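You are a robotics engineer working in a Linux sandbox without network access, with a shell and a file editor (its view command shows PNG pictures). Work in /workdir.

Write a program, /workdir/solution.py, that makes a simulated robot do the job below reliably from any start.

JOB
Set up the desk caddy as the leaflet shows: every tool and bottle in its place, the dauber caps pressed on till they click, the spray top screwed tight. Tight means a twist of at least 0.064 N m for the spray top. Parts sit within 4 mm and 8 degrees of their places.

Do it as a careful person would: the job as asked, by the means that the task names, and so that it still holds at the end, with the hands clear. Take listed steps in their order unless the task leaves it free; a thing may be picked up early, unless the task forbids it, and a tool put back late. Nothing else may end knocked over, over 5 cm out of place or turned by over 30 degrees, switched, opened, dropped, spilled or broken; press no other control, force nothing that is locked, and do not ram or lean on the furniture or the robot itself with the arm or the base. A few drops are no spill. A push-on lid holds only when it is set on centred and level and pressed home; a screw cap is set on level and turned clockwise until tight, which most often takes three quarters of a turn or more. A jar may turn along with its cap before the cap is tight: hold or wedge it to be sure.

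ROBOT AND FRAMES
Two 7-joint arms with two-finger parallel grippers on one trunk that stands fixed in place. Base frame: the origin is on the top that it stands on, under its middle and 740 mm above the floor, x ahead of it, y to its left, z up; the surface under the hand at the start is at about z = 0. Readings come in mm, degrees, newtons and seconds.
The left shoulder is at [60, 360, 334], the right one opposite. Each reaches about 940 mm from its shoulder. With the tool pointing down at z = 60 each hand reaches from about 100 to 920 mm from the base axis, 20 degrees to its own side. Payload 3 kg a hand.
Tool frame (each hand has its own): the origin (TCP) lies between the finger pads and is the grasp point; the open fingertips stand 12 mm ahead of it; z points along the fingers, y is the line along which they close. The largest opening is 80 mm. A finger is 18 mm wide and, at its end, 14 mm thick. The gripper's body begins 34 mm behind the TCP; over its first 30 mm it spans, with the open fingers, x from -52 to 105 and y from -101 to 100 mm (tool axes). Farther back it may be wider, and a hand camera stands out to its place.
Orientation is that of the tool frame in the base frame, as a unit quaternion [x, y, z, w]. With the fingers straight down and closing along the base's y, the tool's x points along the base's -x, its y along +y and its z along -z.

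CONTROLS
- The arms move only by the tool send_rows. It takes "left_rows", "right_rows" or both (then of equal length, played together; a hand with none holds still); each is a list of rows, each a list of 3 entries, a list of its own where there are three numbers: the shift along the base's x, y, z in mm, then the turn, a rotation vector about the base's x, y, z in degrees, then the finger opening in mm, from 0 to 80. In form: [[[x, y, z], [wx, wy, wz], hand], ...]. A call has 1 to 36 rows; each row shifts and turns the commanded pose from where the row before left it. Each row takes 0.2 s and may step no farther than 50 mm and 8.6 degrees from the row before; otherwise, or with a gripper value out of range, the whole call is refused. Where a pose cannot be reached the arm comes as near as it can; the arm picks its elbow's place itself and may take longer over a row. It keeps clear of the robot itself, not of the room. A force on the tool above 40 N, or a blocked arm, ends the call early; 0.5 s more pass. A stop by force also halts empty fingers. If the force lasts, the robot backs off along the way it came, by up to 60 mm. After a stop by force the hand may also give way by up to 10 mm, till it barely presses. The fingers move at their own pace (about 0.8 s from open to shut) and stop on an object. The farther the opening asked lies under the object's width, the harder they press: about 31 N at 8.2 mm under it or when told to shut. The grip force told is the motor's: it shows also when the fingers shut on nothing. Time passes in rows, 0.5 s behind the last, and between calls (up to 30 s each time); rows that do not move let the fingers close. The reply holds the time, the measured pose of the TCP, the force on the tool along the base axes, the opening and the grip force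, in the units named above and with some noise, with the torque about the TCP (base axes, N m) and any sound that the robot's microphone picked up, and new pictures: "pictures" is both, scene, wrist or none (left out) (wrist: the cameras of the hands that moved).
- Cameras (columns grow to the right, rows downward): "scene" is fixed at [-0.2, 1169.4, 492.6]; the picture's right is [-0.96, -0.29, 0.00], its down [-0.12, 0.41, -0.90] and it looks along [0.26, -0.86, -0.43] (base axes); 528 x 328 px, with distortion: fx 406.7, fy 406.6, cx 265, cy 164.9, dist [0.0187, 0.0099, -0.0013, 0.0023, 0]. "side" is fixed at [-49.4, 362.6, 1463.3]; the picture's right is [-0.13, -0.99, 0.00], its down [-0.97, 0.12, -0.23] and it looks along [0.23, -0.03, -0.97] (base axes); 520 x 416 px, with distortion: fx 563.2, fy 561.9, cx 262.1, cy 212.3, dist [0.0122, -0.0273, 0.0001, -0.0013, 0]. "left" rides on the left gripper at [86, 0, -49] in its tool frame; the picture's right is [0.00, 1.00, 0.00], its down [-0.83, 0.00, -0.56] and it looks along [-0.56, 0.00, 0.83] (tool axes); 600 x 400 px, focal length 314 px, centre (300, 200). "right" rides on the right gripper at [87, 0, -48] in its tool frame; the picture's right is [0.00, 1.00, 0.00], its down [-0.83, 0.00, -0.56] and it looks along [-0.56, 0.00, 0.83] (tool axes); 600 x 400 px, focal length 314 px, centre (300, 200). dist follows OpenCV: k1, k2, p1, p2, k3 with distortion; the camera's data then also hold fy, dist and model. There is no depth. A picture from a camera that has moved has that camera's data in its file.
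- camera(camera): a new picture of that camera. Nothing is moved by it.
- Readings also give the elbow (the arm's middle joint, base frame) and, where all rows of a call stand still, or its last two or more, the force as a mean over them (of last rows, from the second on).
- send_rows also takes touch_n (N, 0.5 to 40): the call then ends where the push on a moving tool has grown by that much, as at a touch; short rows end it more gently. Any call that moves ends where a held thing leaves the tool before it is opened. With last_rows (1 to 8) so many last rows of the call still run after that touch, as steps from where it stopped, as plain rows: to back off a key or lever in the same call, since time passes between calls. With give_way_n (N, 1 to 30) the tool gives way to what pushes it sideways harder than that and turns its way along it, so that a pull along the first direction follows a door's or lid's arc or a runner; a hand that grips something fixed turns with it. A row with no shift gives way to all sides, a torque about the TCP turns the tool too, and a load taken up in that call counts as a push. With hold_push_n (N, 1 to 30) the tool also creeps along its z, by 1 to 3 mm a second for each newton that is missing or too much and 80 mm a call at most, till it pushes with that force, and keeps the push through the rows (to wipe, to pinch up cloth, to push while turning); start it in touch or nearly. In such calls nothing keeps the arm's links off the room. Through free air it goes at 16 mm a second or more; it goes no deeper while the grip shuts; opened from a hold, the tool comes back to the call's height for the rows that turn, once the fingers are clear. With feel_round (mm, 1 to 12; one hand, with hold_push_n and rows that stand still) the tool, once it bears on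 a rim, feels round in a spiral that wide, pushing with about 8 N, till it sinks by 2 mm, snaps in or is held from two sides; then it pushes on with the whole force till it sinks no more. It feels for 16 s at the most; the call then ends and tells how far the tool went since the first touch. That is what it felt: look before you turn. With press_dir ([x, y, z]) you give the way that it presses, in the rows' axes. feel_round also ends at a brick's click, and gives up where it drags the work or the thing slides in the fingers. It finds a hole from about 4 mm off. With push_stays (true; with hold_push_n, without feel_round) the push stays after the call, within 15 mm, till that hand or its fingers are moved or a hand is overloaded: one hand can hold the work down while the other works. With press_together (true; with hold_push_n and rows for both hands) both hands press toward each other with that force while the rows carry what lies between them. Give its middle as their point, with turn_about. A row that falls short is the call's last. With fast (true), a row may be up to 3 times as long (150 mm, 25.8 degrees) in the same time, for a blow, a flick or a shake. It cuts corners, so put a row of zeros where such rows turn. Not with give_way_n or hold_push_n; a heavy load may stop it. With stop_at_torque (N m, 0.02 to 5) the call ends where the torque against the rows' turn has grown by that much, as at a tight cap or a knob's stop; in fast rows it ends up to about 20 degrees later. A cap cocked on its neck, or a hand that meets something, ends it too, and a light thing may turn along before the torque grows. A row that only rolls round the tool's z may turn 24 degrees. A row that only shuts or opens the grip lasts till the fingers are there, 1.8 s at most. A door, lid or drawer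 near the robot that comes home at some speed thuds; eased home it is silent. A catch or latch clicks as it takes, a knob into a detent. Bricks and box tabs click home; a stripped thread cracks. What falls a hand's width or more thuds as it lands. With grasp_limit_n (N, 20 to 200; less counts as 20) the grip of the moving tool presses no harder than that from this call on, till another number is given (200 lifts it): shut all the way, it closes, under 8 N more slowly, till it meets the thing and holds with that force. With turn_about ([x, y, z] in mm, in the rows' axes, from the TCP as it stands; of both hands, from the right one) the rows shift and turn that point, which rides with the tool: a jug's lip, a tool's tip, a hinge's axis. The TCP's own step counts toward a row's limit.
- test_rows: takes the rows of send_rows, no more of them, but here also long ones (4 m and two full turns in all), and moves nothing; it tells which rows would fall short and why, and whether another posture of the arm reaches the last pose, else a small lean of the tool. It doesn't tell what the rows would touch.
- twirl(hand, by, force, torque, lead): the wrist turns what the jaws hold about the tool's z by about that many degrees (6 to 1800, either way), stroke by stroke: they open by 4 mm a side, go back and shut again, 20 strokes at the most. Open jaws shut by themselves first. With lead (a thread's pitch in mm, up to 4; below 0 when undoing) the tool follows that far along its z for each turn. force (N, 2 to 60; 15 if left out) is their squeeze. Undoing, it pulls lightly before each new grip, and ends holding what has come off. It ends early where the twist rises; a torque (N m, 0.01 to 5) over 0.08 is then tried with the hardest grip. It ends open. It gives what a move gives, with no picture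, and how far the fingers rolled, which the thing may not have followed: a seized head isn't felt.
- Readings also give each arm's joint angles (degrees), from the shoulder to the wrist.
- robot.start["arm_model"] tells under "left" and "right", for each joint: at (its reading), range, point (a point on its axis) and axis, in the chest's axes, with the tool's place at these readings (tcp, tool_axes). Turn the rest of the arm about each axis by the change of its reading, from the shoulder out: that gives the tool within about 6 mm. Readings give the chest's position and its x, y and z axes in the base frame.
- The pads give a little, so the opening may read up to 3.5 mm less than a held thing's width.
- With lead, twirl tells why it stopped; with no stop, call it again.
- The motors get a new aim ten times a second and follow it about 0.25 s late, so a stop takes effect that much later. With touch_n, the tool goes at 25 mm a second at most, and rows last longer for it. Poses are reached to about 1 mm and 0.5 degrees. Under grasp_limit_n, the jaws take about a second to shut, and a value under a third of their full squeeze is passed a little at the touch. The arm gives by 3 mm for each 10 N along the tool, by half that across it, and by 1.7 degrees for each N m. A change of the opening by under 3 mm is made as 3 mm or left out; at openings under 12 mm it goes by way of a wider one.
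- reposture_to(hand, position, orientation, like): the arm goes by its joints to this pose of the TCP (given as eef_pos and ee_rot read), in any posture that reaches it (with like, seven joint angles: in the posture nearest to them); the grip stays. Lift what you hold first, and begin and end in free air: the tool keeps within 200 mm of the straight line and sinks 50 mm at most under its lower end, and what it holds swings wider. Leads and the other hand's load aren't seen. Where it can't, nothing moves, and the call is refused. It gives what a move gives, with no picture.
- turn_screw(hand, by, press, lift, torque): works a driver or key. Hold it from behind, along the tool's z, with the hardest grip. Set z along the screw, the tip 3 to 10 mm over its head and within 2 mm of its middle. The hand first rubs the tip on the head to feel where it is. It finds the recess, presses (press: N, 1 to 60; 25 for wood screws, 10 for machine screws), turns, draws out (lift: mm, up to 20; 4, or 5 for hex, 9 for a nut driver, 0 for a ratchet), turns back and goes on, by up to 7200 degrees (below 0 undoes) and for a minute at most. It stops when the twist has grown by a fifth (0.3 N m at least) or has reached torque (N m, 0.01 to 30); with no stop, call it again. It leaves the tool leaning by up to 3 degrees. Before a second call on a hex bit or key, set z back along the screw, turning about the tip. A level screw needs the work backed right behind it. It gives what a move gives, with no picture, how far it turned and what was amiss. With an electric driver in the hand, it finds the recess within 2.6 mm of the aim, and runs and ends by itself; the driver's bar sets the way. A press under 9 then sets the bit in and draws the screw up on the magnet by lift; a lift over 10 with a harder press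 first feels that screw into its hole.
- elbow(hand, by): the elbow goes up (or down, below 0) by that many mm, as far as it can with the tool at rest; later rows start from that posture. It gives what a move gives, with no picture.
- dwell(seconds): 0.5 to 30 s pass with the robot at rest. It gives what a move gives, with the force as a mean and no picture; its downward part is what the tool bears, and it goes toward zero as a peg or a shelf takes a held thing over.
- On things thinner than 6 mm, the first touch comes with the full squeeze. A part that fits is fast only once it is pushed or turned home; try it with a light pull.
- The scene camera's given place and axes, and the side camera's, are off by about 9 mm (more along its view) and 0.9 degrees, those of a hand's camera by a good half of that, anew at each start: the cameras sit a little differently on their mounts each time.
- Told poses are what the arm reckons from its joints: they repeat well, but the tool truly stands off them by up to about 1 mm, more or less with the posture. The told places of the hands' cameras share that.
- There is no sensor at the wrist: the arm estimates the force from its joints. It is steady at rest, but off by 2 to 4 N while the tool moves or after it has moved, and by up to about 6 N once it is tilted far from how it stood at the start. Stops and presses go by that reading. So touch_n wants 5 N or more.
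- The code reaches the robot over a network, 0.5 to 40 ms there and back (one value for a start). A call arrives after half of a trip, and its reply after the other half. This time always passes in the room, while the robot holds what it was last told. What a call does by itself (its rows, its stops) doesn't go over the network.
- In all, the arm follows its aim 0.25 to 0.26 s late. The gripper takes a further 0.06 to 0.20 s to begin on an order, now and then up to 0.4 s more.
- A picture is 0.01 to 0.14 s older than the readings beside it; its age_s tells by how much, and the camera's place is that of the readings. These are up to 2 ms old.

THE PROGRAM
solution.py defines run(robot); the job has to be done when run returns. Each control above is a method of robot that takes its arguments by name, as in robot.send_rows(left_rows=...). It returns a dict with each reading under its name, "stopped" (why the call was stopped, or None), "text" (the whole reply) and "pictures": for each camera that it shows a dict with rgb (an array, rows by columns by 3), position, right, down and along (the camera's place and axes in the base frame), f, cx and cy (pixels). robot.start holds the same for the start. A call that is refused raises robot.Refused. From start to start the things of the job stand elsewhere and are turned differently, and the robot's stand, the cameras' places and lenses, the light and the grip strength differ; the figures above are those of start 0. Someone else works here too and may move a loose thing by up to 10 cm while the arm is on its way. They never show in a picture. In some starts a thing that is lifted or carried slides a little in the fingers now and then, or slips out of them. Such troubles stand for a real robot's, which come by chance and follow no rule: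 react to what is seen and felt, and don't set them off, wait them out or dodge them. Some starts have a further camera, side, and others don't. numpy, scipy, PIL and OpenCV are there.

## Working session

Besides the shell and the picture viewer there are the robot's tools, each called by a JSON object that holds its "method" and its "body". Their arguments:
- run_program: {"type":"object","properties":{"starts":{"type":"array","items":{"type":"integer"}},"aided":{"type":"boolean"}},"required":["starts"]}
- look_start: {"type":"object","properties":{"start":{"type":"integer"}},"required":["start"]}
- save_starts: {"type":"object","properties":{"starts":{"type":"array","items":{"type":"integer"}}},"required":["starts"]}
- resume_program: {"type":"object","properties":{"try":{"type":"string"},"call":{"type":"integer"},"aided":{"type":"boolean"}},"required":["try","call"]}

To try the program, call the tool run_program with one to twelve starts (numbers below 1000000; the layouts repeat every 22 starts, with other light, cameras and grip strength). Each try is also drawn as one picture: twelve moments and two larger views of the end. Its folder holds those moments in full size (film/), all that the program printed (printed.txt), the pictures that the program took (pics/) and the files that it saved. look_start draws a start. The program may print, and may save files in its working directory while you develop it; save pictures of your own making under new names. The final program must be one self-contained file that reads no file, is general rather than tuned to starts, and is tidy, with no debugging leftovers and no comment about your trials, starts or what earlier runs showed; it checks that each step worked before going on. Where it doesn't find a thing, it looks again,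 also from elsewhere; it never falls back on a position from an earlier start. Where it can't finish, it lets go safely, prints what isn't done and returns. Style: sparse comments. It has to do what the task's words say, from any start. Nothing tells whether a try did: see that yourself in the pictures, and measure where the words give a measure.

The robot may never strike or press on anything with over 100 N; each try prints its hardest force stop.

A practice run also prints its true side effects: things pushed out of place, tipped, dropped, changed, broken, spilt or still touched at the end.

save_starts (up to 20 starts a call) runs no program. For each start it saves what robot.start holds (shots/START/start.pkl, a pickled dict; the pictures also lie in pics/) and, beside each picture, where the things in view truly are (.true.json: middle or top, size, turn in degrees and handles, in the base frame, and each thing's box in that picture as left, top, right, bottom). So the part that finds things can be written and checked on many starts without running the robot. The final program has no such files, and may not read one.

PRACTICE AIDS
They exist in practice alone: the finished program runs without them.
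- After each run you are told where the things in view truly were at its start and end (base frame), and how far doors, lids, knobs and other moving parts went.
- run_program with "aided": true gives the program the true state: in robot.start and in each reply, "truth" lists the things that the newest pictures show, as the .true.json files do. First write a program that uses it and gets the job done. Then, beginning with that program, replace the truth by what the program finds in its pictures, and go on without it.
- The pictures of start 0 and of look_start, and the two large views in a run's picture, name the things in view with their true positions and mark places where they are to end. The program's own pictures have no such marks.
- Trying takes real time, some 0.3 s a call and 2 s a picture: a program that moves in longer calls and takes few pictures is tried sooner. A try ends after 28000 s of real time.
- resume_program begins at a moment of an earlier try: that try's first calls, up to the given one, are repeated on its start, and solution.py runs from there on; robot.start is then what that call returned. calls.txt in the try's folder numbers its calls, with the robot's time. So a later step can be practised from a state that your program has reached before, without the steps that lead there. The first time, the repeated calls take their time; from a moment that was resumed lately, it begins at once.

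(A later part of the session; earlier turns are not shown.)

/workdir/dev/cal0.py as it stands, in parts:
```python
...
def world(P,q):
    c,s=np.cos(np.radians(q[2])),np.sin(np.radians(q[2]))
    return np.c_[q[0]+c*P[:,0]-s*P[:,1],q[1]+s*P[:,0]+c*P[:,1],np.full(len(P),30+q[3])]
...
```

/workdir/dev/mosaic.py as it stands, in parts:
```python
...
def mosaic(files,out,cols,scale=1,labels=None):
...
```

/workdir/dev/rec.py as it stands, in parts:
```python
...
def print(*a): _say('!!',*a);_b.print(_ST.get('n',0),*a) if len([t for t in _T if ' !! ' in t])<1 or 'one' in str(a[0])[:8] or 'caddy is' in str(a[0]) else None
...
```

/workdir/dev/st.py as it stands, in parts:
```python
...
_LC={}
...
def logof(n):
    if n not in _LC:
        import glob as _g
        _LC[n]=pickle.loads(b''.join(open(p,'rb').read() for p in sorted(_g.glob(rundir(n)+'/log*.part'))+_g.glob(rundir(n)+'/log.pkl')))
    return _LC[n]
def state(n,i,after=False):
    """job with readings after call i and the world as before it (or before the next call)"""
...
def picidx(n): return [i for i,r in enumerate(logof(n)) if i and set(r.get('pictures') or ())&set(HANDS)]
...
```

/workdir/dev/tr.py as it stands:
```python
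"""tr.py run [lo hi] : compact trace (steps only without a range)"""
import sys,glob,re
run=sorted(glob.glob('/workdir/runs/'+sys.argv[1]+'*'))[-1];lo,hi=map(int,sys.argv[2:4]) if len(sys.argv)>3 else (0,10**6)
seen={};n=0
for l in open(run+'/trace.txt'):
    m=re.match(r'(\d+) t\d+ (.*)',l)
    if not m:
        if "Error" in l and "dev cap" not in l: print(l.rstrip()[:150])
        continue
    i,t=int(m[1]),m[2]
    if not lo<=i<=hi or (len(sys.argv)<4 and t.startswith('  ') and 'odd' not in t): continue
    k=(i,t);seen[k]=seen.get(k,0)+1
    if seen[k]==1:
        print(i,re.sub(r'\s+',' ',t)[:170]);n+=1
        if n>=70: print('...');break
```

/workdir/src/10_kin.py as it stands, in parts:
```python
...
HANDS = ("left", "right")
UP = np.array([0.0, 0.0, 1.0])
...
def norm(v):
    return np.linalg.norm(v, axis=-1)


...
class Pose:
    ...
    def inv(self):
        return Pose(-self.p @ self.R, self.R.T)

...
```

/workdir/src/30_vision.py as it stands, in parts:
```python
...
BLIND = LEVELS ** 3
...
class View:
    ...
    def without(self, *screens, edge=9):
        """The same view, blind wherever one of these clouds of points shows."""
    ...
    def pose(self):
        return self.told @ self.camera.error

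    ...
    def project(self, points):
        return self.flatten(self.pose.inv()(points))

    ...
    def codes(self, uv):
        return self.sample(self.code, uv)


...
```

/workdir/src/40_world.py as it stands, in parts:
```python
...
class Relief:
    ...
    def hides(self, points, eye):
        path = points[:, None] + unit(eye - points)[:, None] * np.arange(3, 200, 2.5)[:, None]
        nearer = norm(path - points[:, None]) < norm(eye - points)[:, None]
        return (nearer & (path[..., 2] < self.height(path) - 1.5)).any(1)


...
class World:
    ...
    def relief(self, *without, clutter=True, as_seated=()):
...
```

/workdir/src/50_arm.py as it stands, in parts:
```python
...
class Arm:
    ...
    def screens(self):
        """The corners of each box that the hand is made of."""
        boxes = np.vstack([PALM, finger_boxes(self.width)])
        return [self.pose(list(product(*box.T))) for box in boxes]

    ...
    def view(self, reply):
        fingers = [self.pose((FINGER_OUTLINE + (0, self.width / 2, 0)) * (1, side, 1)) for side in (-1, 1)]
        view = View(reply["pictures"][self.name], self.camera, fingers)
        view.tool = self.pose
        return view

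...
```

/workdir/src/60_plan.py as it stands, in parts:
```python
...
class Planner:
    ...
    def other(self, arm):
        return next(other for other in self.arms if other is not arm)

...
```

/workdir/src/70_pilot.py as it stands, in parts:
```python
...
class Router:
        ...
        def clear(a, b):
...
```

```bash
cd /workdir && cat src/60_plan.py
```

```text
# ---------------------------------------------------------------- planning

Pick = namedtuple("Pick", "cost arm grip stations")

TOOLS = (*CUP_HOLES, "ruler", "creaser")
# heights at which a thing may be gripped, the best first, and headings of the hand
HOLDS = {
    **{name: ((55, 63, 48), (0,)) for name in DAUBERS},
    "spritz bottle": ((51, 57, 80, 75, 42), (0,)), "mister": ((66, 76, 54), (0,)), "scrubber": ((46, 39), (0,)),
    "dome brush": ((38, 32), (0,)), "cap": ((14, 9.5), (0,)), "spray top": ((13.5, 8), (0,)),
    "cup": ((62, 52), (*range(-60, 61, 20), *range(120, 241, 20))), "divider": ((68, 56), (0,)),
    "glue pen": ((88, 94, 102, 108, 60, 45, 37), (0,)), "detail brush": ((88, 94, 102, 60, 45, 37), (0,)),
    "mop brush": ((88, 94, 104, 116, 70, 50, 37), (0,)), "ruler": ((80, 60, 120, 134, 42, 24), (90, 270, 0, 180)),
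    "creaser": ((80, 60, 100, 106, 42, 24), (90, 270, 0, 180)),
}
# how far from upright a thing rights itself when it is let go
RIGHTING = {"spray top": 28, "cap": 28}
# the dome is a ball that squirts out unless the pads have this, its middle, well between them
BELLY = UP * 31
REST_COST, LAY_COST, PASS_COST, PINCH_COST = 12.0, 34.0, 9.0, 15.0
MEETING_GAP, HOVER, FAR_COST = 120, 24, 2.0
BARE = Relief(np.zeros(GRID_SIZE, np.float32))


def make_grip(shape, pose, cost):
    """The grip with the tool at this pose in the thing's frame, or None if the hand doesn't fit round it there."""
    points = pose.inv()(shape.points[::3])
    x, y, z = abs(points[:, 0]), abs(points[:, 1]), points[:, 2]
    pads = (x < 9) & (z > -6) & (z < 12)
    if not pads.any() or within(PALM, points[z < -30], 3).any():
        return None
    width = 2 * y[pads].max()
    touched = shape.points[::3][pads & (2 * y > width - 1.2)]
    if np.ptp(touched[:, 2]) < 4 or (2 * y[(x < 11) & (z < 0)] > width + 2).any():
        return None
    return grip_at(shape, pose, width, cost)


@cache
def grips_of(kind):
    shape, (heights, spins) = SHAPES[kind], HOLDS[kind]
    shifts = [(0, 0, 0), (0, 4, 1), (0, 8, 3)]
    if shape.height < 40:
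        shifts += [(aside, back, price + 4) for _, back, price in shifts for aside in (-5, 5)]
    grips = []
    for (rank, height), spin, lean in product(enumerate(heights), spins, np.arange(-90, 91, 7.5)):
        for aside, back, price in shifts + [(0, 11, 8)] * int(abs(lean) == 90):
            pose = Pose(UP * height, tool_axes(spin, lean)).nudged((aside, 0, -back, 0, 0, 0))
            price += rank / 3 + abs(lean) / (60 if kind in TOOLS else 18) + 1.5 * bool(lean % 15) + (spin % 90 > 0)
            if kind == "dome brush":
                price += 1.5 * np.maximum(0, abs(pose.inv()(BELLY)) - (5, 0, 7)).sum()
            grips.append(make_grip(shape, pose, price))
    grips = sorted(filter(None, grips), key=lambda grip: grip.cost)
    return grips + [grip._replace(pose=CAP_OVER @ grip.pose) for grip in grips if kind == "cap" and grip.pose.R[2, 2] > -0.9]


def spins_of(thing):
    """The turns about its own axis that leave a thing as it was."""
    return rz(np.arange(0, 360, 15.0 if thing.shape.order == 0 else 180.0 if thing.kind == "divider" else 360.0))


def levelled(thing, pose):
    """The same pose, with a round thing spun so that its x lies level."""
    if thing.shape.order or not 20 < pose.tilt() < 160:
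        return pose
    return Pose(pose.p, rz(heading(pose.R[:, 2]) + 90) @ rx(pose.tilt()))


def hover_over(thing, pose, grip):
    """How far the hand has to rise from a grip for its fingertips to be above the thing."""
    return float(np.clip(pose(thing.shape.corners)[:, 2].max() + 20 - pose(grip.pose.p)[2], 20, 60))


def alike(p, R, tool):
    return (norm(p - tool.p) < 20) & ((R * tool.R).sum((-1, -2)) > 2.86)


def ball_gaps(a, b, mine, theirs):
    gaps = norm(a[:, mine, None] - b[:, None, theirs]) - BALL_RADII[mine, None] - BALL_RADII[theirs]
    return gaps.min((1, 2))


def own_gap(balls, relief):
    """The gap between an arm's links and its own base or what stands on the desk."""
    gap = ball_gaps(balls, balls, BALL_LINKS >= 5, BALL_LINKS <= 2) - 12
    for size, margin in ((BALL_RADII < 50, 54), (BALL_RADII >= 50, 66)):
        k = size & (BALL_LINKS >= 4) & ~IN_HAND
        gap = np.minimum(gap, (balls[:, k, 2] - 0.9 * BALL_RADII[k] - relief.height(balls[:, k], margin)).min(1))
    return gap


def hands_fit(one, other, room=14):
    """Whether two hands can have these grips at once, and come and go."""
    wrists = norm(backed(one.pose, 220).p - backed(other.pose, 220).p)
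    if one.pose.R[:, 2] @ other.pose.R[:, 2] < -0.75 or wrists < 300 + 2 * room:
        return False
    for a, b in ((one, other), (other, one)):
        cloud = (a.pose.inv() @ b.pose)(np.vstack([PALM_CLOUD, finger_cloud(b.opening)])[::2])
        if within(np.vstack([PALM, finger_boxes(a.opening)]), cloud, room).any():
            return False
    return True


class Planner:
    def __init__(self, world, arms):
        self.world, self.arms = world, arms
        self.barred = []

    def other(self, arm):
        return next(other for other in self.arms if other is not arm)

    def free_arms(self):
        return [arm for arm in self.arms if not arm.held]

    def room(self, p, R, opening, relief):
        """The price of the narrowest gap between the hand at each pose and what stands around."""
        cost, k = np.full(len(p), np.inf), np.flatnonzero(R[:, 2, 2] < 0.1)
        axes, origin = R.transpose(0, 2, 1).astype(np.float32), p[:, None].astype(np.float32)
        for margin, price in ((2, 8), (4, 3), (8, 1), (14, 0)):
            for cloud, side, above in ((finger_cloud(opening), margin, 0.3 + margin / 20), (PALM_CLOUD, margin + 4, margin + 2)):
                points = cloud @ axes[k] + origin[k]
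                k = k[(points[..., 2] - relief.height(points, side) > above).all(1)]
            cost[k] = price
        return cost

    def gap_between(self, arm, balls, beside, hands_meet=False):
        """The gap to the other arm in this posture."""
        theirs, every = self.other(arm).chain.balls(beside[None]), BALL_LINKS >= 0
        return np.minimum(ball_gaps(balls, theirs, (BALL_LINKS >= 1) & ~IN_HAND, every),
                          ball_gaps(balls, theirs, IN_HAND, ~IN_HAND if hands_meet else every))

    def crowding(self, arm, balls, beside, hands_meet=False):
        gap = self.gap_between(arm, balls, beside, hands_meet)
        return np.where(gap > 18, np.maximum(0, 65 - gap) / 8 + 8 * (gap < 42), np.inf)

    def strain(self, arm, q, relief, beside=None, hands_meet=False):
        """The price of each posture for being near a joint's end, the room or the other arm, parked if not beside it."""
        other, balls = self.other(arm), arm.chain.balls(q)
        slack, gap = arm.chain.slack(q), own_gap(balls, relief)
        cost = self.crowding(arm, balls, other.berth.posture if beside is None else beside, hands_meet)
        k = np.flatnonzero((cost > FAR_COST) & (beside is None))
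        cost[k] = np.minimum(cost[k], FAR_COST + self.crowding(arm, balls[k], other.far_berth.posture))
        cost += np.maximum(0, 20 - slack) / 6 + np.maximum(0, 40 - gap) / 12 + np.maximum(0, 15 - gap) / 2
        cost += abs(q[:, 2]) / 150 + np.maximum(0, abs(q[:, 4]) - 100) / 20
        return np.where((slack > 2) & (gap > 5), cost, np.inf)

    def stations(self, arm, p, R, opening, relief, rise, cost=0.0, beside=None):
        """Those of the tool's poses that the arm can take and rise from, by their index, the best first."""
        cost = cost + self.room(p, R, opening, relief)
        for barred_arm, tool in self.barred:
            cost[(barred_arm is arm) & alike(p, R, tool)] = np.inf
        k = np.flatnonzero(np.isfinite(cost) & (norm(p - 150 * R[:, :, 2] - arm.chain.shoulder) < 830))
        if not len(k):
            return {}
        q, ok = arm.chain.postures(p[k], R[k])
        k, q = np.repeat(k, ok.sum(1)), q[ok]
        if not len(k):
            return {}
        high, ok = arm.chain.solve(q, p[k] + rise * UP, R[k], 5)
        strain = np.maximum(*(self.strain(arm, v, relief, beside) for v in (q, high))) + np.where(ok, 0, np.inf)
        best = {}
        for i in np.argsort(cost[k] + strain):
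            if np.isfinite(strain[i]):
                best.setdefault(k[i], Station(cost[k[i]] + strain[i], Pose(p[k[i]], R[k[i]]), q[i], strain[i]))
        return best

    def stations_for(self, arm, thing, pose, grip, relief, rise, level=False):
        R = pose.R @ spins_of(thing)
        p, R = pose.p + R @ grip.pose.p, R @ grip.pose.R
        cost = np.where(abs(R[:, 2, 1]) > 0.3, np.inf, 6 * abs(R[:, 2, 1])) if level else 0.0
        return list(self.stations(arm, p, R, grip.opening, relief, rise, cost).values())

    def viewpoints(self, arm, target, distances, taken=(), alone=True):
        """Stations from which the hand's camera looks at a point, unlike the views already taken.

        distances: the best and the farthest. If the arm isn't alone, it looks past the other from the side."""
        other, u = self.other(arm), DICE.uniform(-1, 1, (500, 5))
        R = tool_axes(180 * u[:, 0], 28 + 60 * u[:, 1])
        aside = u[:, 2:4] ** 3 * (0.25, 0.4)
        ray = np.einsum("nij,nj->ni", R @ EYE.R, unit(np.c_[aside, np.ones(len(u))]))
        far = np.interp(u[:, 4] ** 2, (0, 1), distances)
        eye, slant = target - far[:, None] * ray, np.degrees(np.arccos(-ray[:, 2]))
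        cost = abs(slant - (0 if alone else 50)) / 25 + (far - distances[0]) / 60 + 4 * norm(aside)
        for view in taken:
            cost += 6 * np.exp(-(norm(ray - unit(target - view.pose.p)) / 0.55) ** 2)
        relief = self.world.relief(other.held)
        cost += 6 * relief.hides(np.tile(target + 15 * UP, (len(u), 1)), eye)
        if not alone:
            offsets = other.chain.balls(other.posture[None])[0] - target
            along = np.clip(-ray @ offsets.T, 0, far[:, None])
            gap = (norm(offsets + along[..., None] * ray[:, None]) - BALL_RADII).min(1)
            cost += np.where(gap > 0, np.maximum(0, 40 - gap) / 10, np.inf)
        relief, beside = Relief(relief.widened[0] + 25), None if alone else other.posture
        return list(self.stations(arm, eye - R @ EYE.p, R, 80, relief, 10, cost, beside).values())

    def press_points(self, arm, top):
        """Stations with the shut fingertips on a point."""
        yaw, lean = (v.ravel() for v in np.meshgrid(np.arange(0, 360, 15.0), (0.0, 15.0, -15.0, 30.0, -30.0)))
        R = tool_axes(yaw, lean)
        p = top - np.einsum("nij,nj->ni", R, np.c_[-9 * np.sign(lean), 0 * lean, 12 + 0 * lean])
        return list(self.stations(arm, p + 3 * UP, R, 0, self.world.relief(), 20, abs(lean) / 4).values())

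    def push_points(self, arm, thing, shift):
        """Stations with the shut fingertips behind a thing, from which they can push it along by this shift."""
        way, points = unit(shift), thing.pose(thing.shape.points[::5])
        points = points[np.argsort(-points[:, 2])]
        ups = 2.5, min(14, np.ptp(points[:, 2]) / 2)
        spin, lean, up = (v.ravel() for v in np.meshgrid(np.arange(0, 360, 30.0), np.arange(-45, 46, 7.5), ups))
        R = tool_axes(heading(way) + spin, lean)
        fingers, p = finger_cloud(0) @ R.transpose(0, 2, 1), thing.centre - 8 * R[:, :, 2]
        p[:, 2] = points[-1, 2] + up - fingers[..., 2].min(1)
        fingers += p[:, None]
        rear = np.interp(3 - fingers[..., 2], -points[:, 2], np.minimum.accumulate(points @ way), left=np.inf)
        p -= way * ((fingers @ way - rear).max(1, keepdims=True) + 6)
        others, cost = self.world.relief(thing), abs(lean) / 15 + 2.0 * (spin % 90 > 0) + up / 10
        cost += np.max([self.room(p + share * shift, R, 0, others) for share in (0.25, 0.5, 0.75)], 0)
        ends = self.stations(arm, p + shift, R, 0, others, 40, cost)
        cost = np.array([ends[k].cost if k in ends else np.inf for k in range(len(p))])
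        return list(self.stations(arm, p, R, 0, self.world.relief(), 40, cost).values())

    def meeting(self, giver, grip, taken, back):
        """Stations in the air for a hand-over, each that far back along its fingers, or None."""
        taker, relief = self.other(giver), self.world.relief(giver.held)
        a, b = grip.pose.R[:, 2], taken.pose.R[:, 2]
        own = np.c_[unit(np.cross(a + b, a - b)), unit(b - a), unit(a + b)]
        u = DICE.uniform(-1, 1, (240, 6))
        R = rz(90 * (giver.side - 1) + 50 * u[:, 0]) @ ry(60 * u[:, 1]) @ rx(25 * u[:, 2]) @ DOWN @ own.T
        p = (430, 0, 290) + (90, 130, 90) * u[:, 3:] - R @ (grip.pose.p + taken.pose.p) / 2
        load = giver.held.shape.points[::60] @ R.transpose(0, 2, 1) + p[:, None]
        cost = np.where((load[..., 2] > relief.height(load, 24) + 50).all(1), u[:, 5], np.inf)
        ends = []
        for arm, tool in ((giver, grip.pose), (taker, taken.pose)):
            ends.append(self.stations(arm, p + R @ tool.p, R @ tool.R, 80, relief, 10, cost))
            cost = np.where(np.isin(np.arange(len(p)), list(ends[0])), 0, np.inf)
        for k in sorted(ends[1], key=lambda k: ends[0][k].cost + ends[1][k].cost)[:20]:
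            pair = []
            for arm, mine, theirs in ((giver, ends[0][k], ends[1][k]), (taker, ends[1][k], ends[0][k])):
                tool = backed(mine.tool, back)
                q, ok = arm.chain.solve(mine.posture[None], tool.p[None], tool.R[None], 8)
                strain = self.strain(arm, np.vstack([mine.posture, q]), relief, theirs.posture, True).max()
                if ok[0] and strain < 4 and not any(x is arm and norm(t.p - tool.p) < 8 for x, t in self.barred):
                    pair.append(Station(0.0, tool, q[0], 0.0))
            if len(pair) == 2:
                return pair
        return None


class Errand:
    """The ways of bringing one thing to its seat: straight, from hand to hand, or with a rest on the desk.

    Without a seat, the thing only goes to a free spot."""

    def __init__(self, planner, thing, seat=None, relief=None):
        self.planner, self.thing, self.seat = planner, thing, seat
        self.relief = relief or planner.world.relief(thing)
        self.grips = grips_of(thing.kind)
        self.known = {}

    def recall(self, key, work):
            self.known[key] = work()

    def seatings(self, arm, grip):
        kind, upright = self.thing.kind, -grip.pose.R[2, 2]
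        askew = (kind == "spray top" and (upright < 0.98 or norm(grip.pose.p[:2]) > 3)) or (kind == "cap" and upright < 0.77)
        if not self.seat or askew:
            return []
        return self.recall((arm.name, grip), lambda: self.planner.stations_for(
            arm, self.thing, self.seat, grip, self.relief, SEATS[self.thing.name].depth + HOVER))

    def seating_cost(self, arm, grip):
        stations = self.seatings(arm, grip)
        return stations[0].cost if stations else np.inf

    def takers(self, arm, relayed=False):
        """The grips that this arm can take the thing over with, to seat it or to hand it back, with their cost."""
        def priced():
            if relayed:
                grips = [grip for grip in self.grips if grip.cost < 3.6 and abs(grip.pose.R[2, 2]) < 0.1]
                costs = [self.passing_cost(arm, grip, False) for grip in grips]
            else:
                grips = [grip for grip in self.grips if grip.cost < 5.5]
                costs = [self.seating_cost(arm, grip) for grip in grips]
            pairs = [(grip.cost + cost, grip) for grip, cost in zip(grips, costs) if np.isfinite(cost)]
            return sorted(pairs, key=lambda pair: pair[0])[:60]

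        return self.recall((arm.name, relayed), priced)

    def passes(self, arm, grip, relays=True):
        """Grips for the other hand to take the thing over with, the best first."""
        for relayed in (False, True)[:1 + relays] if self.seat and self.thing.kind in TOOLS else ():
            for (cost, taker), spin in product(self.takers(self.planner.other(arm), relayed), spins_of(self.thing)[::3]):
                turned = taker._replace(pose=Pose(R=spin) @ taker.pose)
                if hands_fit(grip, turned):
                    yield cost + PASS_COST, turned

    def passing_cost(self, arm, grip, relays=True):
        return next(self.passes(arm, grip, relays), (np.inf,))[0]

    def rest_poses(self):
        """Poses over the origin in which the thing may be put down, with their cost and the pose that it ends in."""
        shape, slant = self.thing.shape, RIGHTING.get(self.thing.kind, 0)
        poses = [(REST_COST if tilt == 0 else LAY_COST, shape.resting(tilt), shape.resting(tilt)) for tilt in shape.rests]
        poses += [(REST_COST + tilt / 10, shape.resting(tilt), shape.resting(0)) for tilt in (slant / 2, slant) if slant]
        poses += [(LAY_COST + 2, shape.resting(105), shape.resting(90))] * (self.thing.kind == "cap")
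        poses += [(cost + 3, pose.raised(15), end) for cost, pose, end in poses if self.thing.kind in TOOLS]
        return [] if self.thing.kind == "divider" else sorted(poses, key=lambda pose: pose[0])

    def rest_choices(self, grip):
        choices = []
        for cost, pose, end in self.rest_poses():
            R = pose.R @ spins_of(self.thing)
            p, R = pose.p + R @ grip.pose.p, R @ grip.pose.R
            room = self.planner.room(p, R, grip.opening, BARE) + np.where(abs(R[:, 2, 1]) > 0.3, np.inf, 0)
            if np.isfinite(room).any():
                choices.append((cost + room.min(), pose, end))
        return sorted(choices, key=lambda choice: choice[0])

    def resting_cost(self, grip):
        return min((choice[0] for choice in self.rest_choices(grip)), default=np.inf)

    def freedom(self):
        """How far each cell of the desk is from the nearest other thing."""
        return cv2.distanceTransform((self.relief.widened[0] == 0).astype(np.uint8), cv2.DIST_L2, 3) * CELL

    def free_spots(self):
        """Places on the desk with room around them, the best first."""
        spots = np.mgrid[160:560:20, -600:800:20, 0:1].reshape(3, -1).T.astype(float)
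        room = self.freedom()[cells(spots)] - self.thing.shape.reach
        way = norm(spots - self.thing.centre * (1, 1, 0)) + norm(spots - self.planner.world["caddy"].pose.p)
        cost = np.where(room > 20, np.maximum(0, 110 - room) / 10 + way / 300 + (spots[:, 1] > 700), np.inf)
        while np.isfinite(cost).any():
            spot = spots[cost.argmin()]
            yield spot
            cost[norm(spots - spot) < 70] = np.inf

    def rest(self, arm, grip):
        """Stations for putting the thing down so that it can go on from there, with its pose then, or None."""
        options = []
        for (_, pose, end), spot in product(self.rest_choices(grip)[:2], islice(self.free_spots(), 10)):
            for yaw in (0,) if pose.tilt() < 1 and not self.thing.shape.order else range(0, 360, 45):
                at = flat_pose(*spot, yaw)
                stations = self.planner.stations_for(arm, self.thing, at @ pose, grip, self.relief, 40, True)
                if stations:
                    options.append((stations[0].cost + len(options) / 6, stations, at @ end))
            if len(options) > 30:
                break
        best = np.inf, None
        for cost, stations, end in sorted(options, key=lambda option: option[0])[:12]:
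            if cost + 2 < best[0]:
                cost += min(self.pick(end, end.tilt() > 20).cost, 200) if self.seat else 0
                best = min(best, (cost, (stations, end)), key=lambda option: option[0])
        return best[1]

    def pick_stations(self, arm, pose, grip):
        if self.thing.kind == "dome brush" and pose.tilt() > 20 and norm(grip.pose.p - BELLY) > 3:
            return []
        return self.planner.stations_for(arm, self.thing, pose, grip, self.relief, hover_over(self.thing, pose, grip), True)

    def pick(self, supposed=None, relays=True):
        """The arm, the grip and the stations with which the best whole way begins, from its pose or a supposed one."""
        pose = levelled(self.thing, supposed or self.thing.pose)
        best, options = Pick(np.inf, None, None, []), []
        for grip, arm in product(self.grips, self.planner.arms if supposed else self.planner.free_arms()):
            cost = grip.cost + 0.7 * arm.parked
            stations = self.pick_stations(arm, pose, grip) if cost < best.cost - 1 else None
            if stations:
                options.append(Pick(cost + stations[0].cost, arm, grip, stations))
                onward = self.seating_cost(arm, grip) if self.seat else self.resting_cost(grip) - REST_COST
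                best = min(best, options[-1]._replace(cost=options[-1].cost + onward), key=lambda pick: pick.cost)
        for option in sorted(options, key=lambda pick: pick.cost)[:60] if relays and self.seat else ():
            if option.cost + PASS_COST + 3 < best.cost:
                onward = min(self.resting_cost(option.grip), self.passing_cost(option.arm, option.grip))
                best = min(best, option._replace(cost=option.cost + onward), key=lambda pick: pick.cost)
        return best

    def reaching_cost(self, enough=np.inf):
        """The cost of the best grip on the thing where it is, or of the first that is good enough."""
        pose, best = levelled(self.thing, self.thing.pose), np.inf
        for grip, arm in product(self.grips, self.planner.arms):
            if best >= enough and grip.cost < best:
                best = min([best, *(grip.cost + station.cost for station in self.pick_stations(arm, pose, grip)[:1])])
        return best

    def pinches(self, u):
        """A pose of the tool round the thing for each row of numbers, as low as the hand gets there, and its cost."""
        thing, R = self.thing, tool_axes(180 * u[:, 0], 60 * u[:, 1]) @ rx(12 * u[:, 2] ** 3)
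        p = thing.centre + 14 * u[:, 3:4] * unit(R[:, :, 0] * (1, 1, 0))
        hand = np.vstack([PALM_CLOUD, finger_cloud(46)]) @ R.transpose(0, 2, 1).astype("f") + p[:, None].astype("f")
        p[:, 2] += np.maximum(0, (self.relief.height(hand, 6) - hand[..., 2]).max(1) + 4.1) + 4 * u[:, 4] ** 4
        x, y, z = np.moveaxis((thing.pose(thing.shape.points[::6]) - p[:, None]) @ R, -1, 0)
        p += R[:, :, 1] * (y.max(1) + y.min(1))[:, None] / 2
        between = np.mean((abs(x) < 9) & (z < 11), axis=1)
        askew = abs(np.sin(2 * np.arccos(R[:, :, 1] @ thing.pose.R[:, 2])))
        return p, R, np.where(between > 0.08, PINCH_COST + np.maximum(0, 0.5 - between) * 40 + 8 * askew, np.inf)

    def pinch(self):
        """A loose grip from any side, enough to lift a small thing out of a corner."""
        best, numbers = Pick(np.inf, None, None, []), {}
        for spread in np.geomspace(0.5, 0.02, 30) if self.thing.shape.height < 40 else ():
            u = DICE.uniform(-1, 1, (800, 5))
            for k, (_, middle) in enumerate(numbers.values()):
                u[k::4] = np.clip(middle + spread * u[k::4], -1, 1)
            p, R, cost = self.pinches(u)
            cost[cost > best.cost] = np.inf
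            for arm in self.planner.free_arms():
                for k, station in islice(self.planner.stations(arm, p, R, 46, self.relief, 30, cost).items(), 1):
                    if station.cost < numbers.get(arm, (np.inf,))[0]:
                        numbers[arm] = station.cost, u[k]
                    if station.cost < best.cost:
                        best = Pick(station.cost, arm, Grip(self.thing.pose.inv() @ station.tool, 25, 46, 0.0, 14), [station])
            if best.cost < PINCH_COST + 3:
                break
        return best

    def shove(self):
        """An arm, its stations and the shift that push the thing to where a hand gets at it, or None."""
        thing, free, options = self.thing, self.freedom(), []
        points = thing.pose(thing.shape.points[::10])
        for way, length in product(rz(np.arange(0, 360, 15.0))[:, :, 0], (40, 80, 120)):
            swept = points + way * np.linspace(8, length + 15, 12)[:, None, None]
            if (swept[..., 2] > self.relief.height(swept) - 1.5).all():
                rolls = norm(np.cross(way, thing.pose.R[:, 2])) * (thing.pose.tilt() > 20 and not thing.shape.order)
                options.append((4 * rolls + length / 40 - min(free[cells(swept[-1])].min(), 60) / 15, length * way))
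        for (_, shift), arm in product(sorted(options, key=lambda option: option[0]), self.planner.free_arms()):
            stations = self.planner.push_points(arm, thing, shift)
            if stations and self.pick(thing.pose.shifted(shift - 7 * unit(shift))).arm:
                return arm, stations, shift
        return None
```

```bash
cd /workdir && export OMP_NUM_THREADS=1 && python dev/tr.py 043_start385 660 900 | grep -v "travel\|feel" | cut -c1-150 | head -50; cat > dev/t_rul.py <<'EOF'
from st import *
ims=[];lab=[]
def unwarp(v,p,side):
    x,z=np.meshgrid(np.arange(-14,14,.2),np.arange(-5,155,.2),indexing='ij')
    uv=v.project(p(np.stack([x*side,0*x+1.5*side,z],-1)))[0].astype(np.float32)
    return cv2.remap(np.ascontiguousarray(v.rgb[...,::-1]),uv[...,0],uv[...,1],cv2.INTER_CUBIC)
for a in sys.argv[2:]:
    n,r=a.split(':');lo,hi=map(int,r.split('-'))
    for i in picidx(n):
        if lo<=i<=hi:
            j=state(n,i,True);t=j.world[sys.argv[1]];v=j.view
            if t.pose is None: continue
            e=t.pose.inv()(v.pose.p)-t.shape.centre;uv,d=v.project(t.centre)
            if abs(e[1])>.3*norm(e) and norm(e)<330 and d>0 and 0<uv[0]<600 and 0<uv[1]<400:
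                ims.append(unwarp(v,t.pose,np.sign(e[1])));lab.append(f'{n[-3:]}:{i} {"+y" if e[1]>0 else "-y"} d{norm(e):.0f}')
mosaic(ims,'/workdir/view/a.png',2,1,lab)
EOF
cd dev; python t_rul.py ruler 043_start385:690-900 043_start386:560-900
```

```text
660 refused reposture_to it found no way there; nothing moved
675  hold [-0.6 -0. 0. ] [ 0.1 -0.4 -0.1] like 0.91 wit2 w 17.0 
683 insert creaser right s106 b0 y90 c1.0
707  hold [1.1 0.4 1. ] [0. 0.4 0.3] like 0.84 wit2 w 17.0 
707  sight caddy [0.7 0.6 0. ] 0.0 0.61
707  aim [ -0. -0.2 -50. ] [-0.1 -0.5 0.4] False
711 take ruler right s135 b75 y-90 c7.9 at [220.9 408.1 15.5] y-160.3 t90
718  sight ruler [-2.3 -0.6 0. ] -0.3 0.86
722  hold [0. 0. 0.] [0. 0. 0.] like 0.74 own w 21.3 
722 insert ruler right s135 b75 y-90 c1.0
724  odd {'heard': 'thud'}
724 !! ruler: it slipped out of the right hand
726 seek ruler
742  find ruler [213.8 418.3 1.5] y21.1 t90 0.51
742  find ruler [283. 172.1 31.5] y15.6 t90 0.03
742  find ruler [230.9 376. 21.5] y21.4 t90 0.36
742  find ruler [272.2 270.4 15.5] y-158.6 t90 0.82
742  find ruler [267.4 281.5 7.5] y-158.6 t90 0.50
742  seek [272.2 270.4 15.5] y-158.6 t90
742 shove ruler left [ 10. -39. 0.]
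758 seek ruler
764  find ruler [212.7 392.4 1.5] y29.4 t90 0.48
764  find ruler None 0.00
764  find ruler [301.6 247.4 21.5] y-150.7 t90 0.48
764  find ruler [291.3 261.9 15.5] y-150.6 t90 0.88
764  find ruler [214.6 392.4 7.5] y29.4 t90 0.61
764  seek [291.3 261.9 15.5] y-150.6 t90
764 take ruler right s24 b-90 y-90 c18.2 at [291.3 261.9 15.5] y-150.6 t90
774  sight ruler [-0.9 0.3 0. ] 0.1 0.70
778  hold [0. 0. 0.] [0. 0. 0.] like 0.52 own w 21.1 
778 hand_over ruler right s24 b-90 y-90 -> s120 b15 y90
785  hold [ 0. -0. 0.3] [-0. 0.1 -0. ] like 0.52 wit2 w 21.1 
793 insert ruler left s121 b15 y90 c1.3
821  hold [-0.3 0.1 0.2] [-0. 0.2 -0.4] like 0.52 wit2 w 21.9 
821  sight caddy [-0.1 -0.4 0. ] 0.2 0.82
821  aim [ 0.1 -1.2 -48.9] [-0.4 -0.4 -0.2] False
825 inspect 
...
```

View /workdir/view/a.png

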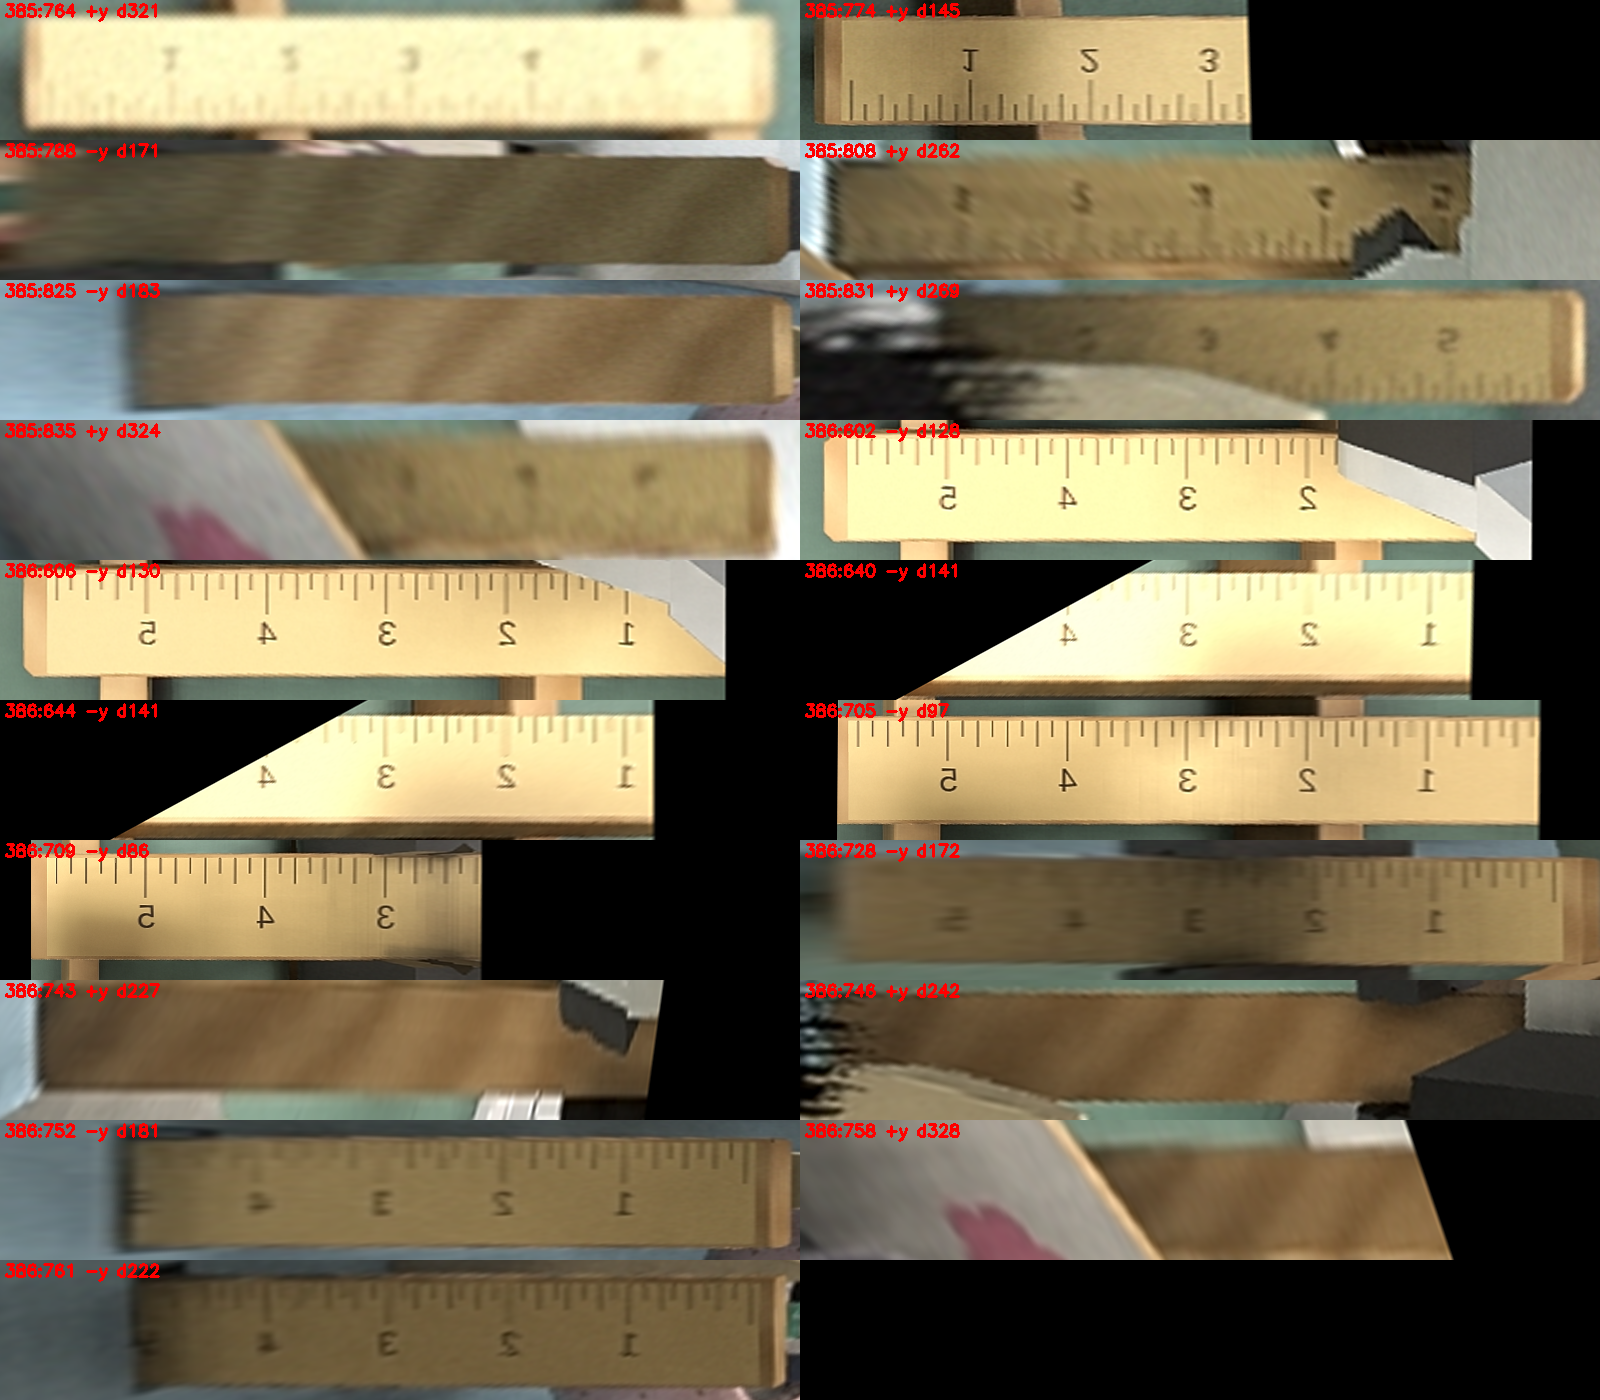

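```bash
cd /workdir/dev && export OMP_NUM_THREADS=1 && cat > t_rul2.py <<'EOF'
from st import *
import st
def tick_depths(pose,view,relief):
    eye=pose.inv()(view.pose.p)-UP*75;face=np.sign(eye[1])
    x,z=np.meshgrid((-9,-8,-7,7,8,9),np.arange(3,147,.25),indexing='ij')
    P=pose(np.stack([x,0*x+1.5*face,z],-1));uv,depth=view.project(P)
    grey=cv2.remap(view.rgb[...,2].astype('f'),*np.moveaxis(uv.astype('f'),-1,0),cv2.INTER_LINEAR).reshape(2,3,8,72).mean(1)
    wave=np.hanning(72)*np.exp(2j*np.pi*np.arange(72)/12)
    amp=abs((grey/grey.mean(2,keepdims=True)-1)@wave)/18
    ok=((view.codes(uv)!=BLIND)&(depth>10)).reshape(6,8,72).all((0,2))&~relief.hides(P[2,36::72],view.pose.p)
    fine=norm(uv[2,12::72]-uv[2,::72]);wide=norm(uv[3,::72]-uv[2,::72])/14
    return face,amp,ok,fine,wide
rows=[]
for d in sorted(glob.glob('/workdir/runs/043_*')):
    n=os.path.basename(d);L=logof(n)
    for i in picidx(n):
        w=L[min(i+1,len(L)-1)]['world']['things']['ruler'][0]
        if i<52 or w is None: continue
        pic=[p for h,p in L[i]['pictures'].items() if h in HANDS][0]
        if norm(Pose(*w)(UP*75)-pic['position'])>330 and w: continue
        j=state(n,i,True);t=j.world['ruler'];v=j.view
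        if t.pose is None: continue
        v=v.without(*j.planner.other(j.arm).screens(),edge=3)
        face,amp,ok,fine,wide=tick_depths(t.pose,v,j.world.relief(t,*[a.held for a in j.arms],clutter=False))
        ok&=(fine>2.5)&(wide>.5)
        if ok.sum()>=2: rows.append((n[-3:],i,int(face),int(ok.sum()),np.median(fine[ok]),np.median(wide[ok]),*(100*np.median(amp[:,ok],1))))
    st._LC.clear()
pickle.dump(rows,open('/workdir/view/rul.pkl','wb'))
for face in (-1,1):
    for lo,hi in ((2.5,3.5),(3.5,4.5),(4.5,6),(6,50)):
        r=[x for x in rows if x[2]==face and lo<=x[4]<hi and not (x[0]=='385' and x[1]>724)]
        if r: print(face,lo,len(r),'other',np.percentile([x[6] for x in r],[0,10,50,90,100]).round(1),'+x',np.percentile([x[7] for x in r],[0,10,50,90,100]).round(1))
for x in rows:
    if (x[0]=='385' and x[1]>724) or (x[2]==-1 and x[4]>4.5 and x[7]<2): print(x[:4],np.round(x[4:],1))
EOF
time python t_rul2.py
```

```text
-1 2.5 16 other [0.1 0.1 0.2 0.4 0.6] +x [ 0.4  0.8 10.1 13.9 16.2]
-1 3.5 27 other [0.1 0.1 0.3 0.4 0.4] +x [ 0.1  1.1  6.2 13.2 16.2]
-1 4.5 21 other [0.1 0.1 0.2 0.6 1.4] +x [ 0.7  1.2  7.9 13.4 14.9]
-1 6 63 other [0.1 0.1 0.2 0.4 1. ] +x [ 0.4  5.1 10.  12.6 15.5]
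1 2.5 20 other [0.1 0.2 0.3 0.6 0.6] +x [0.2 0.2 0.5 0.7 0.9]
1 3.5 6 other [0.3 0.3 0.4 0.8 1. ] +x [0.3 0.3 0.4 0.9 1.2]
1 4.5 2 other [0.7 0.9 1.5 2.1 2.3] +x [0.8 0.8 0.8 0.8 0.8]
1 6 1 other [0.5 0.5 0.5 0.5 0.5] +x [0.3 0.3 0.3 0.3 0.3]
('382', 777, -1, 5) [4.8 2.8 1.4 0.7]
('385', 764, 1, 7) [2.8 0.9 0.1 1.6]
('385', 774, 1, 4) [ 5.9  3.2  0.3 16.8]
('385', 808, 1, 2) [2.9 0.9 0.4 5.2]
('385', 825, -1, 3) [3.1 2.1 0.7 0.5]
('385', 831, 1, 4) [3.3 1.3 0.2 4.8]
('385', 835, 1, 5) [3.  0.7 0.3 1. ]
('387', 506, -1, 4) [4.8 0.8 0.1 1.6]
('387', 703, -1, 5) [4.6 0.8 0.6 0.9]
('392', 119, -1, 3) [4.8 0.8 0.3 1.3]
('393', 808, -1, 4) [4.7 0.8 1.1 1.2]
('393', 812, -1, 3) [6.3 1.7 0.2 0.4]/workdir/dev/t_rul2.py:9: RuntimeWarning: invalid value encountered in divide
  amp=abs((grey/grey.mean(2,keepdims=True)-1)@wave)/18

real	0m51.616s
user	0m50.964s
sys	0m0.595s
```

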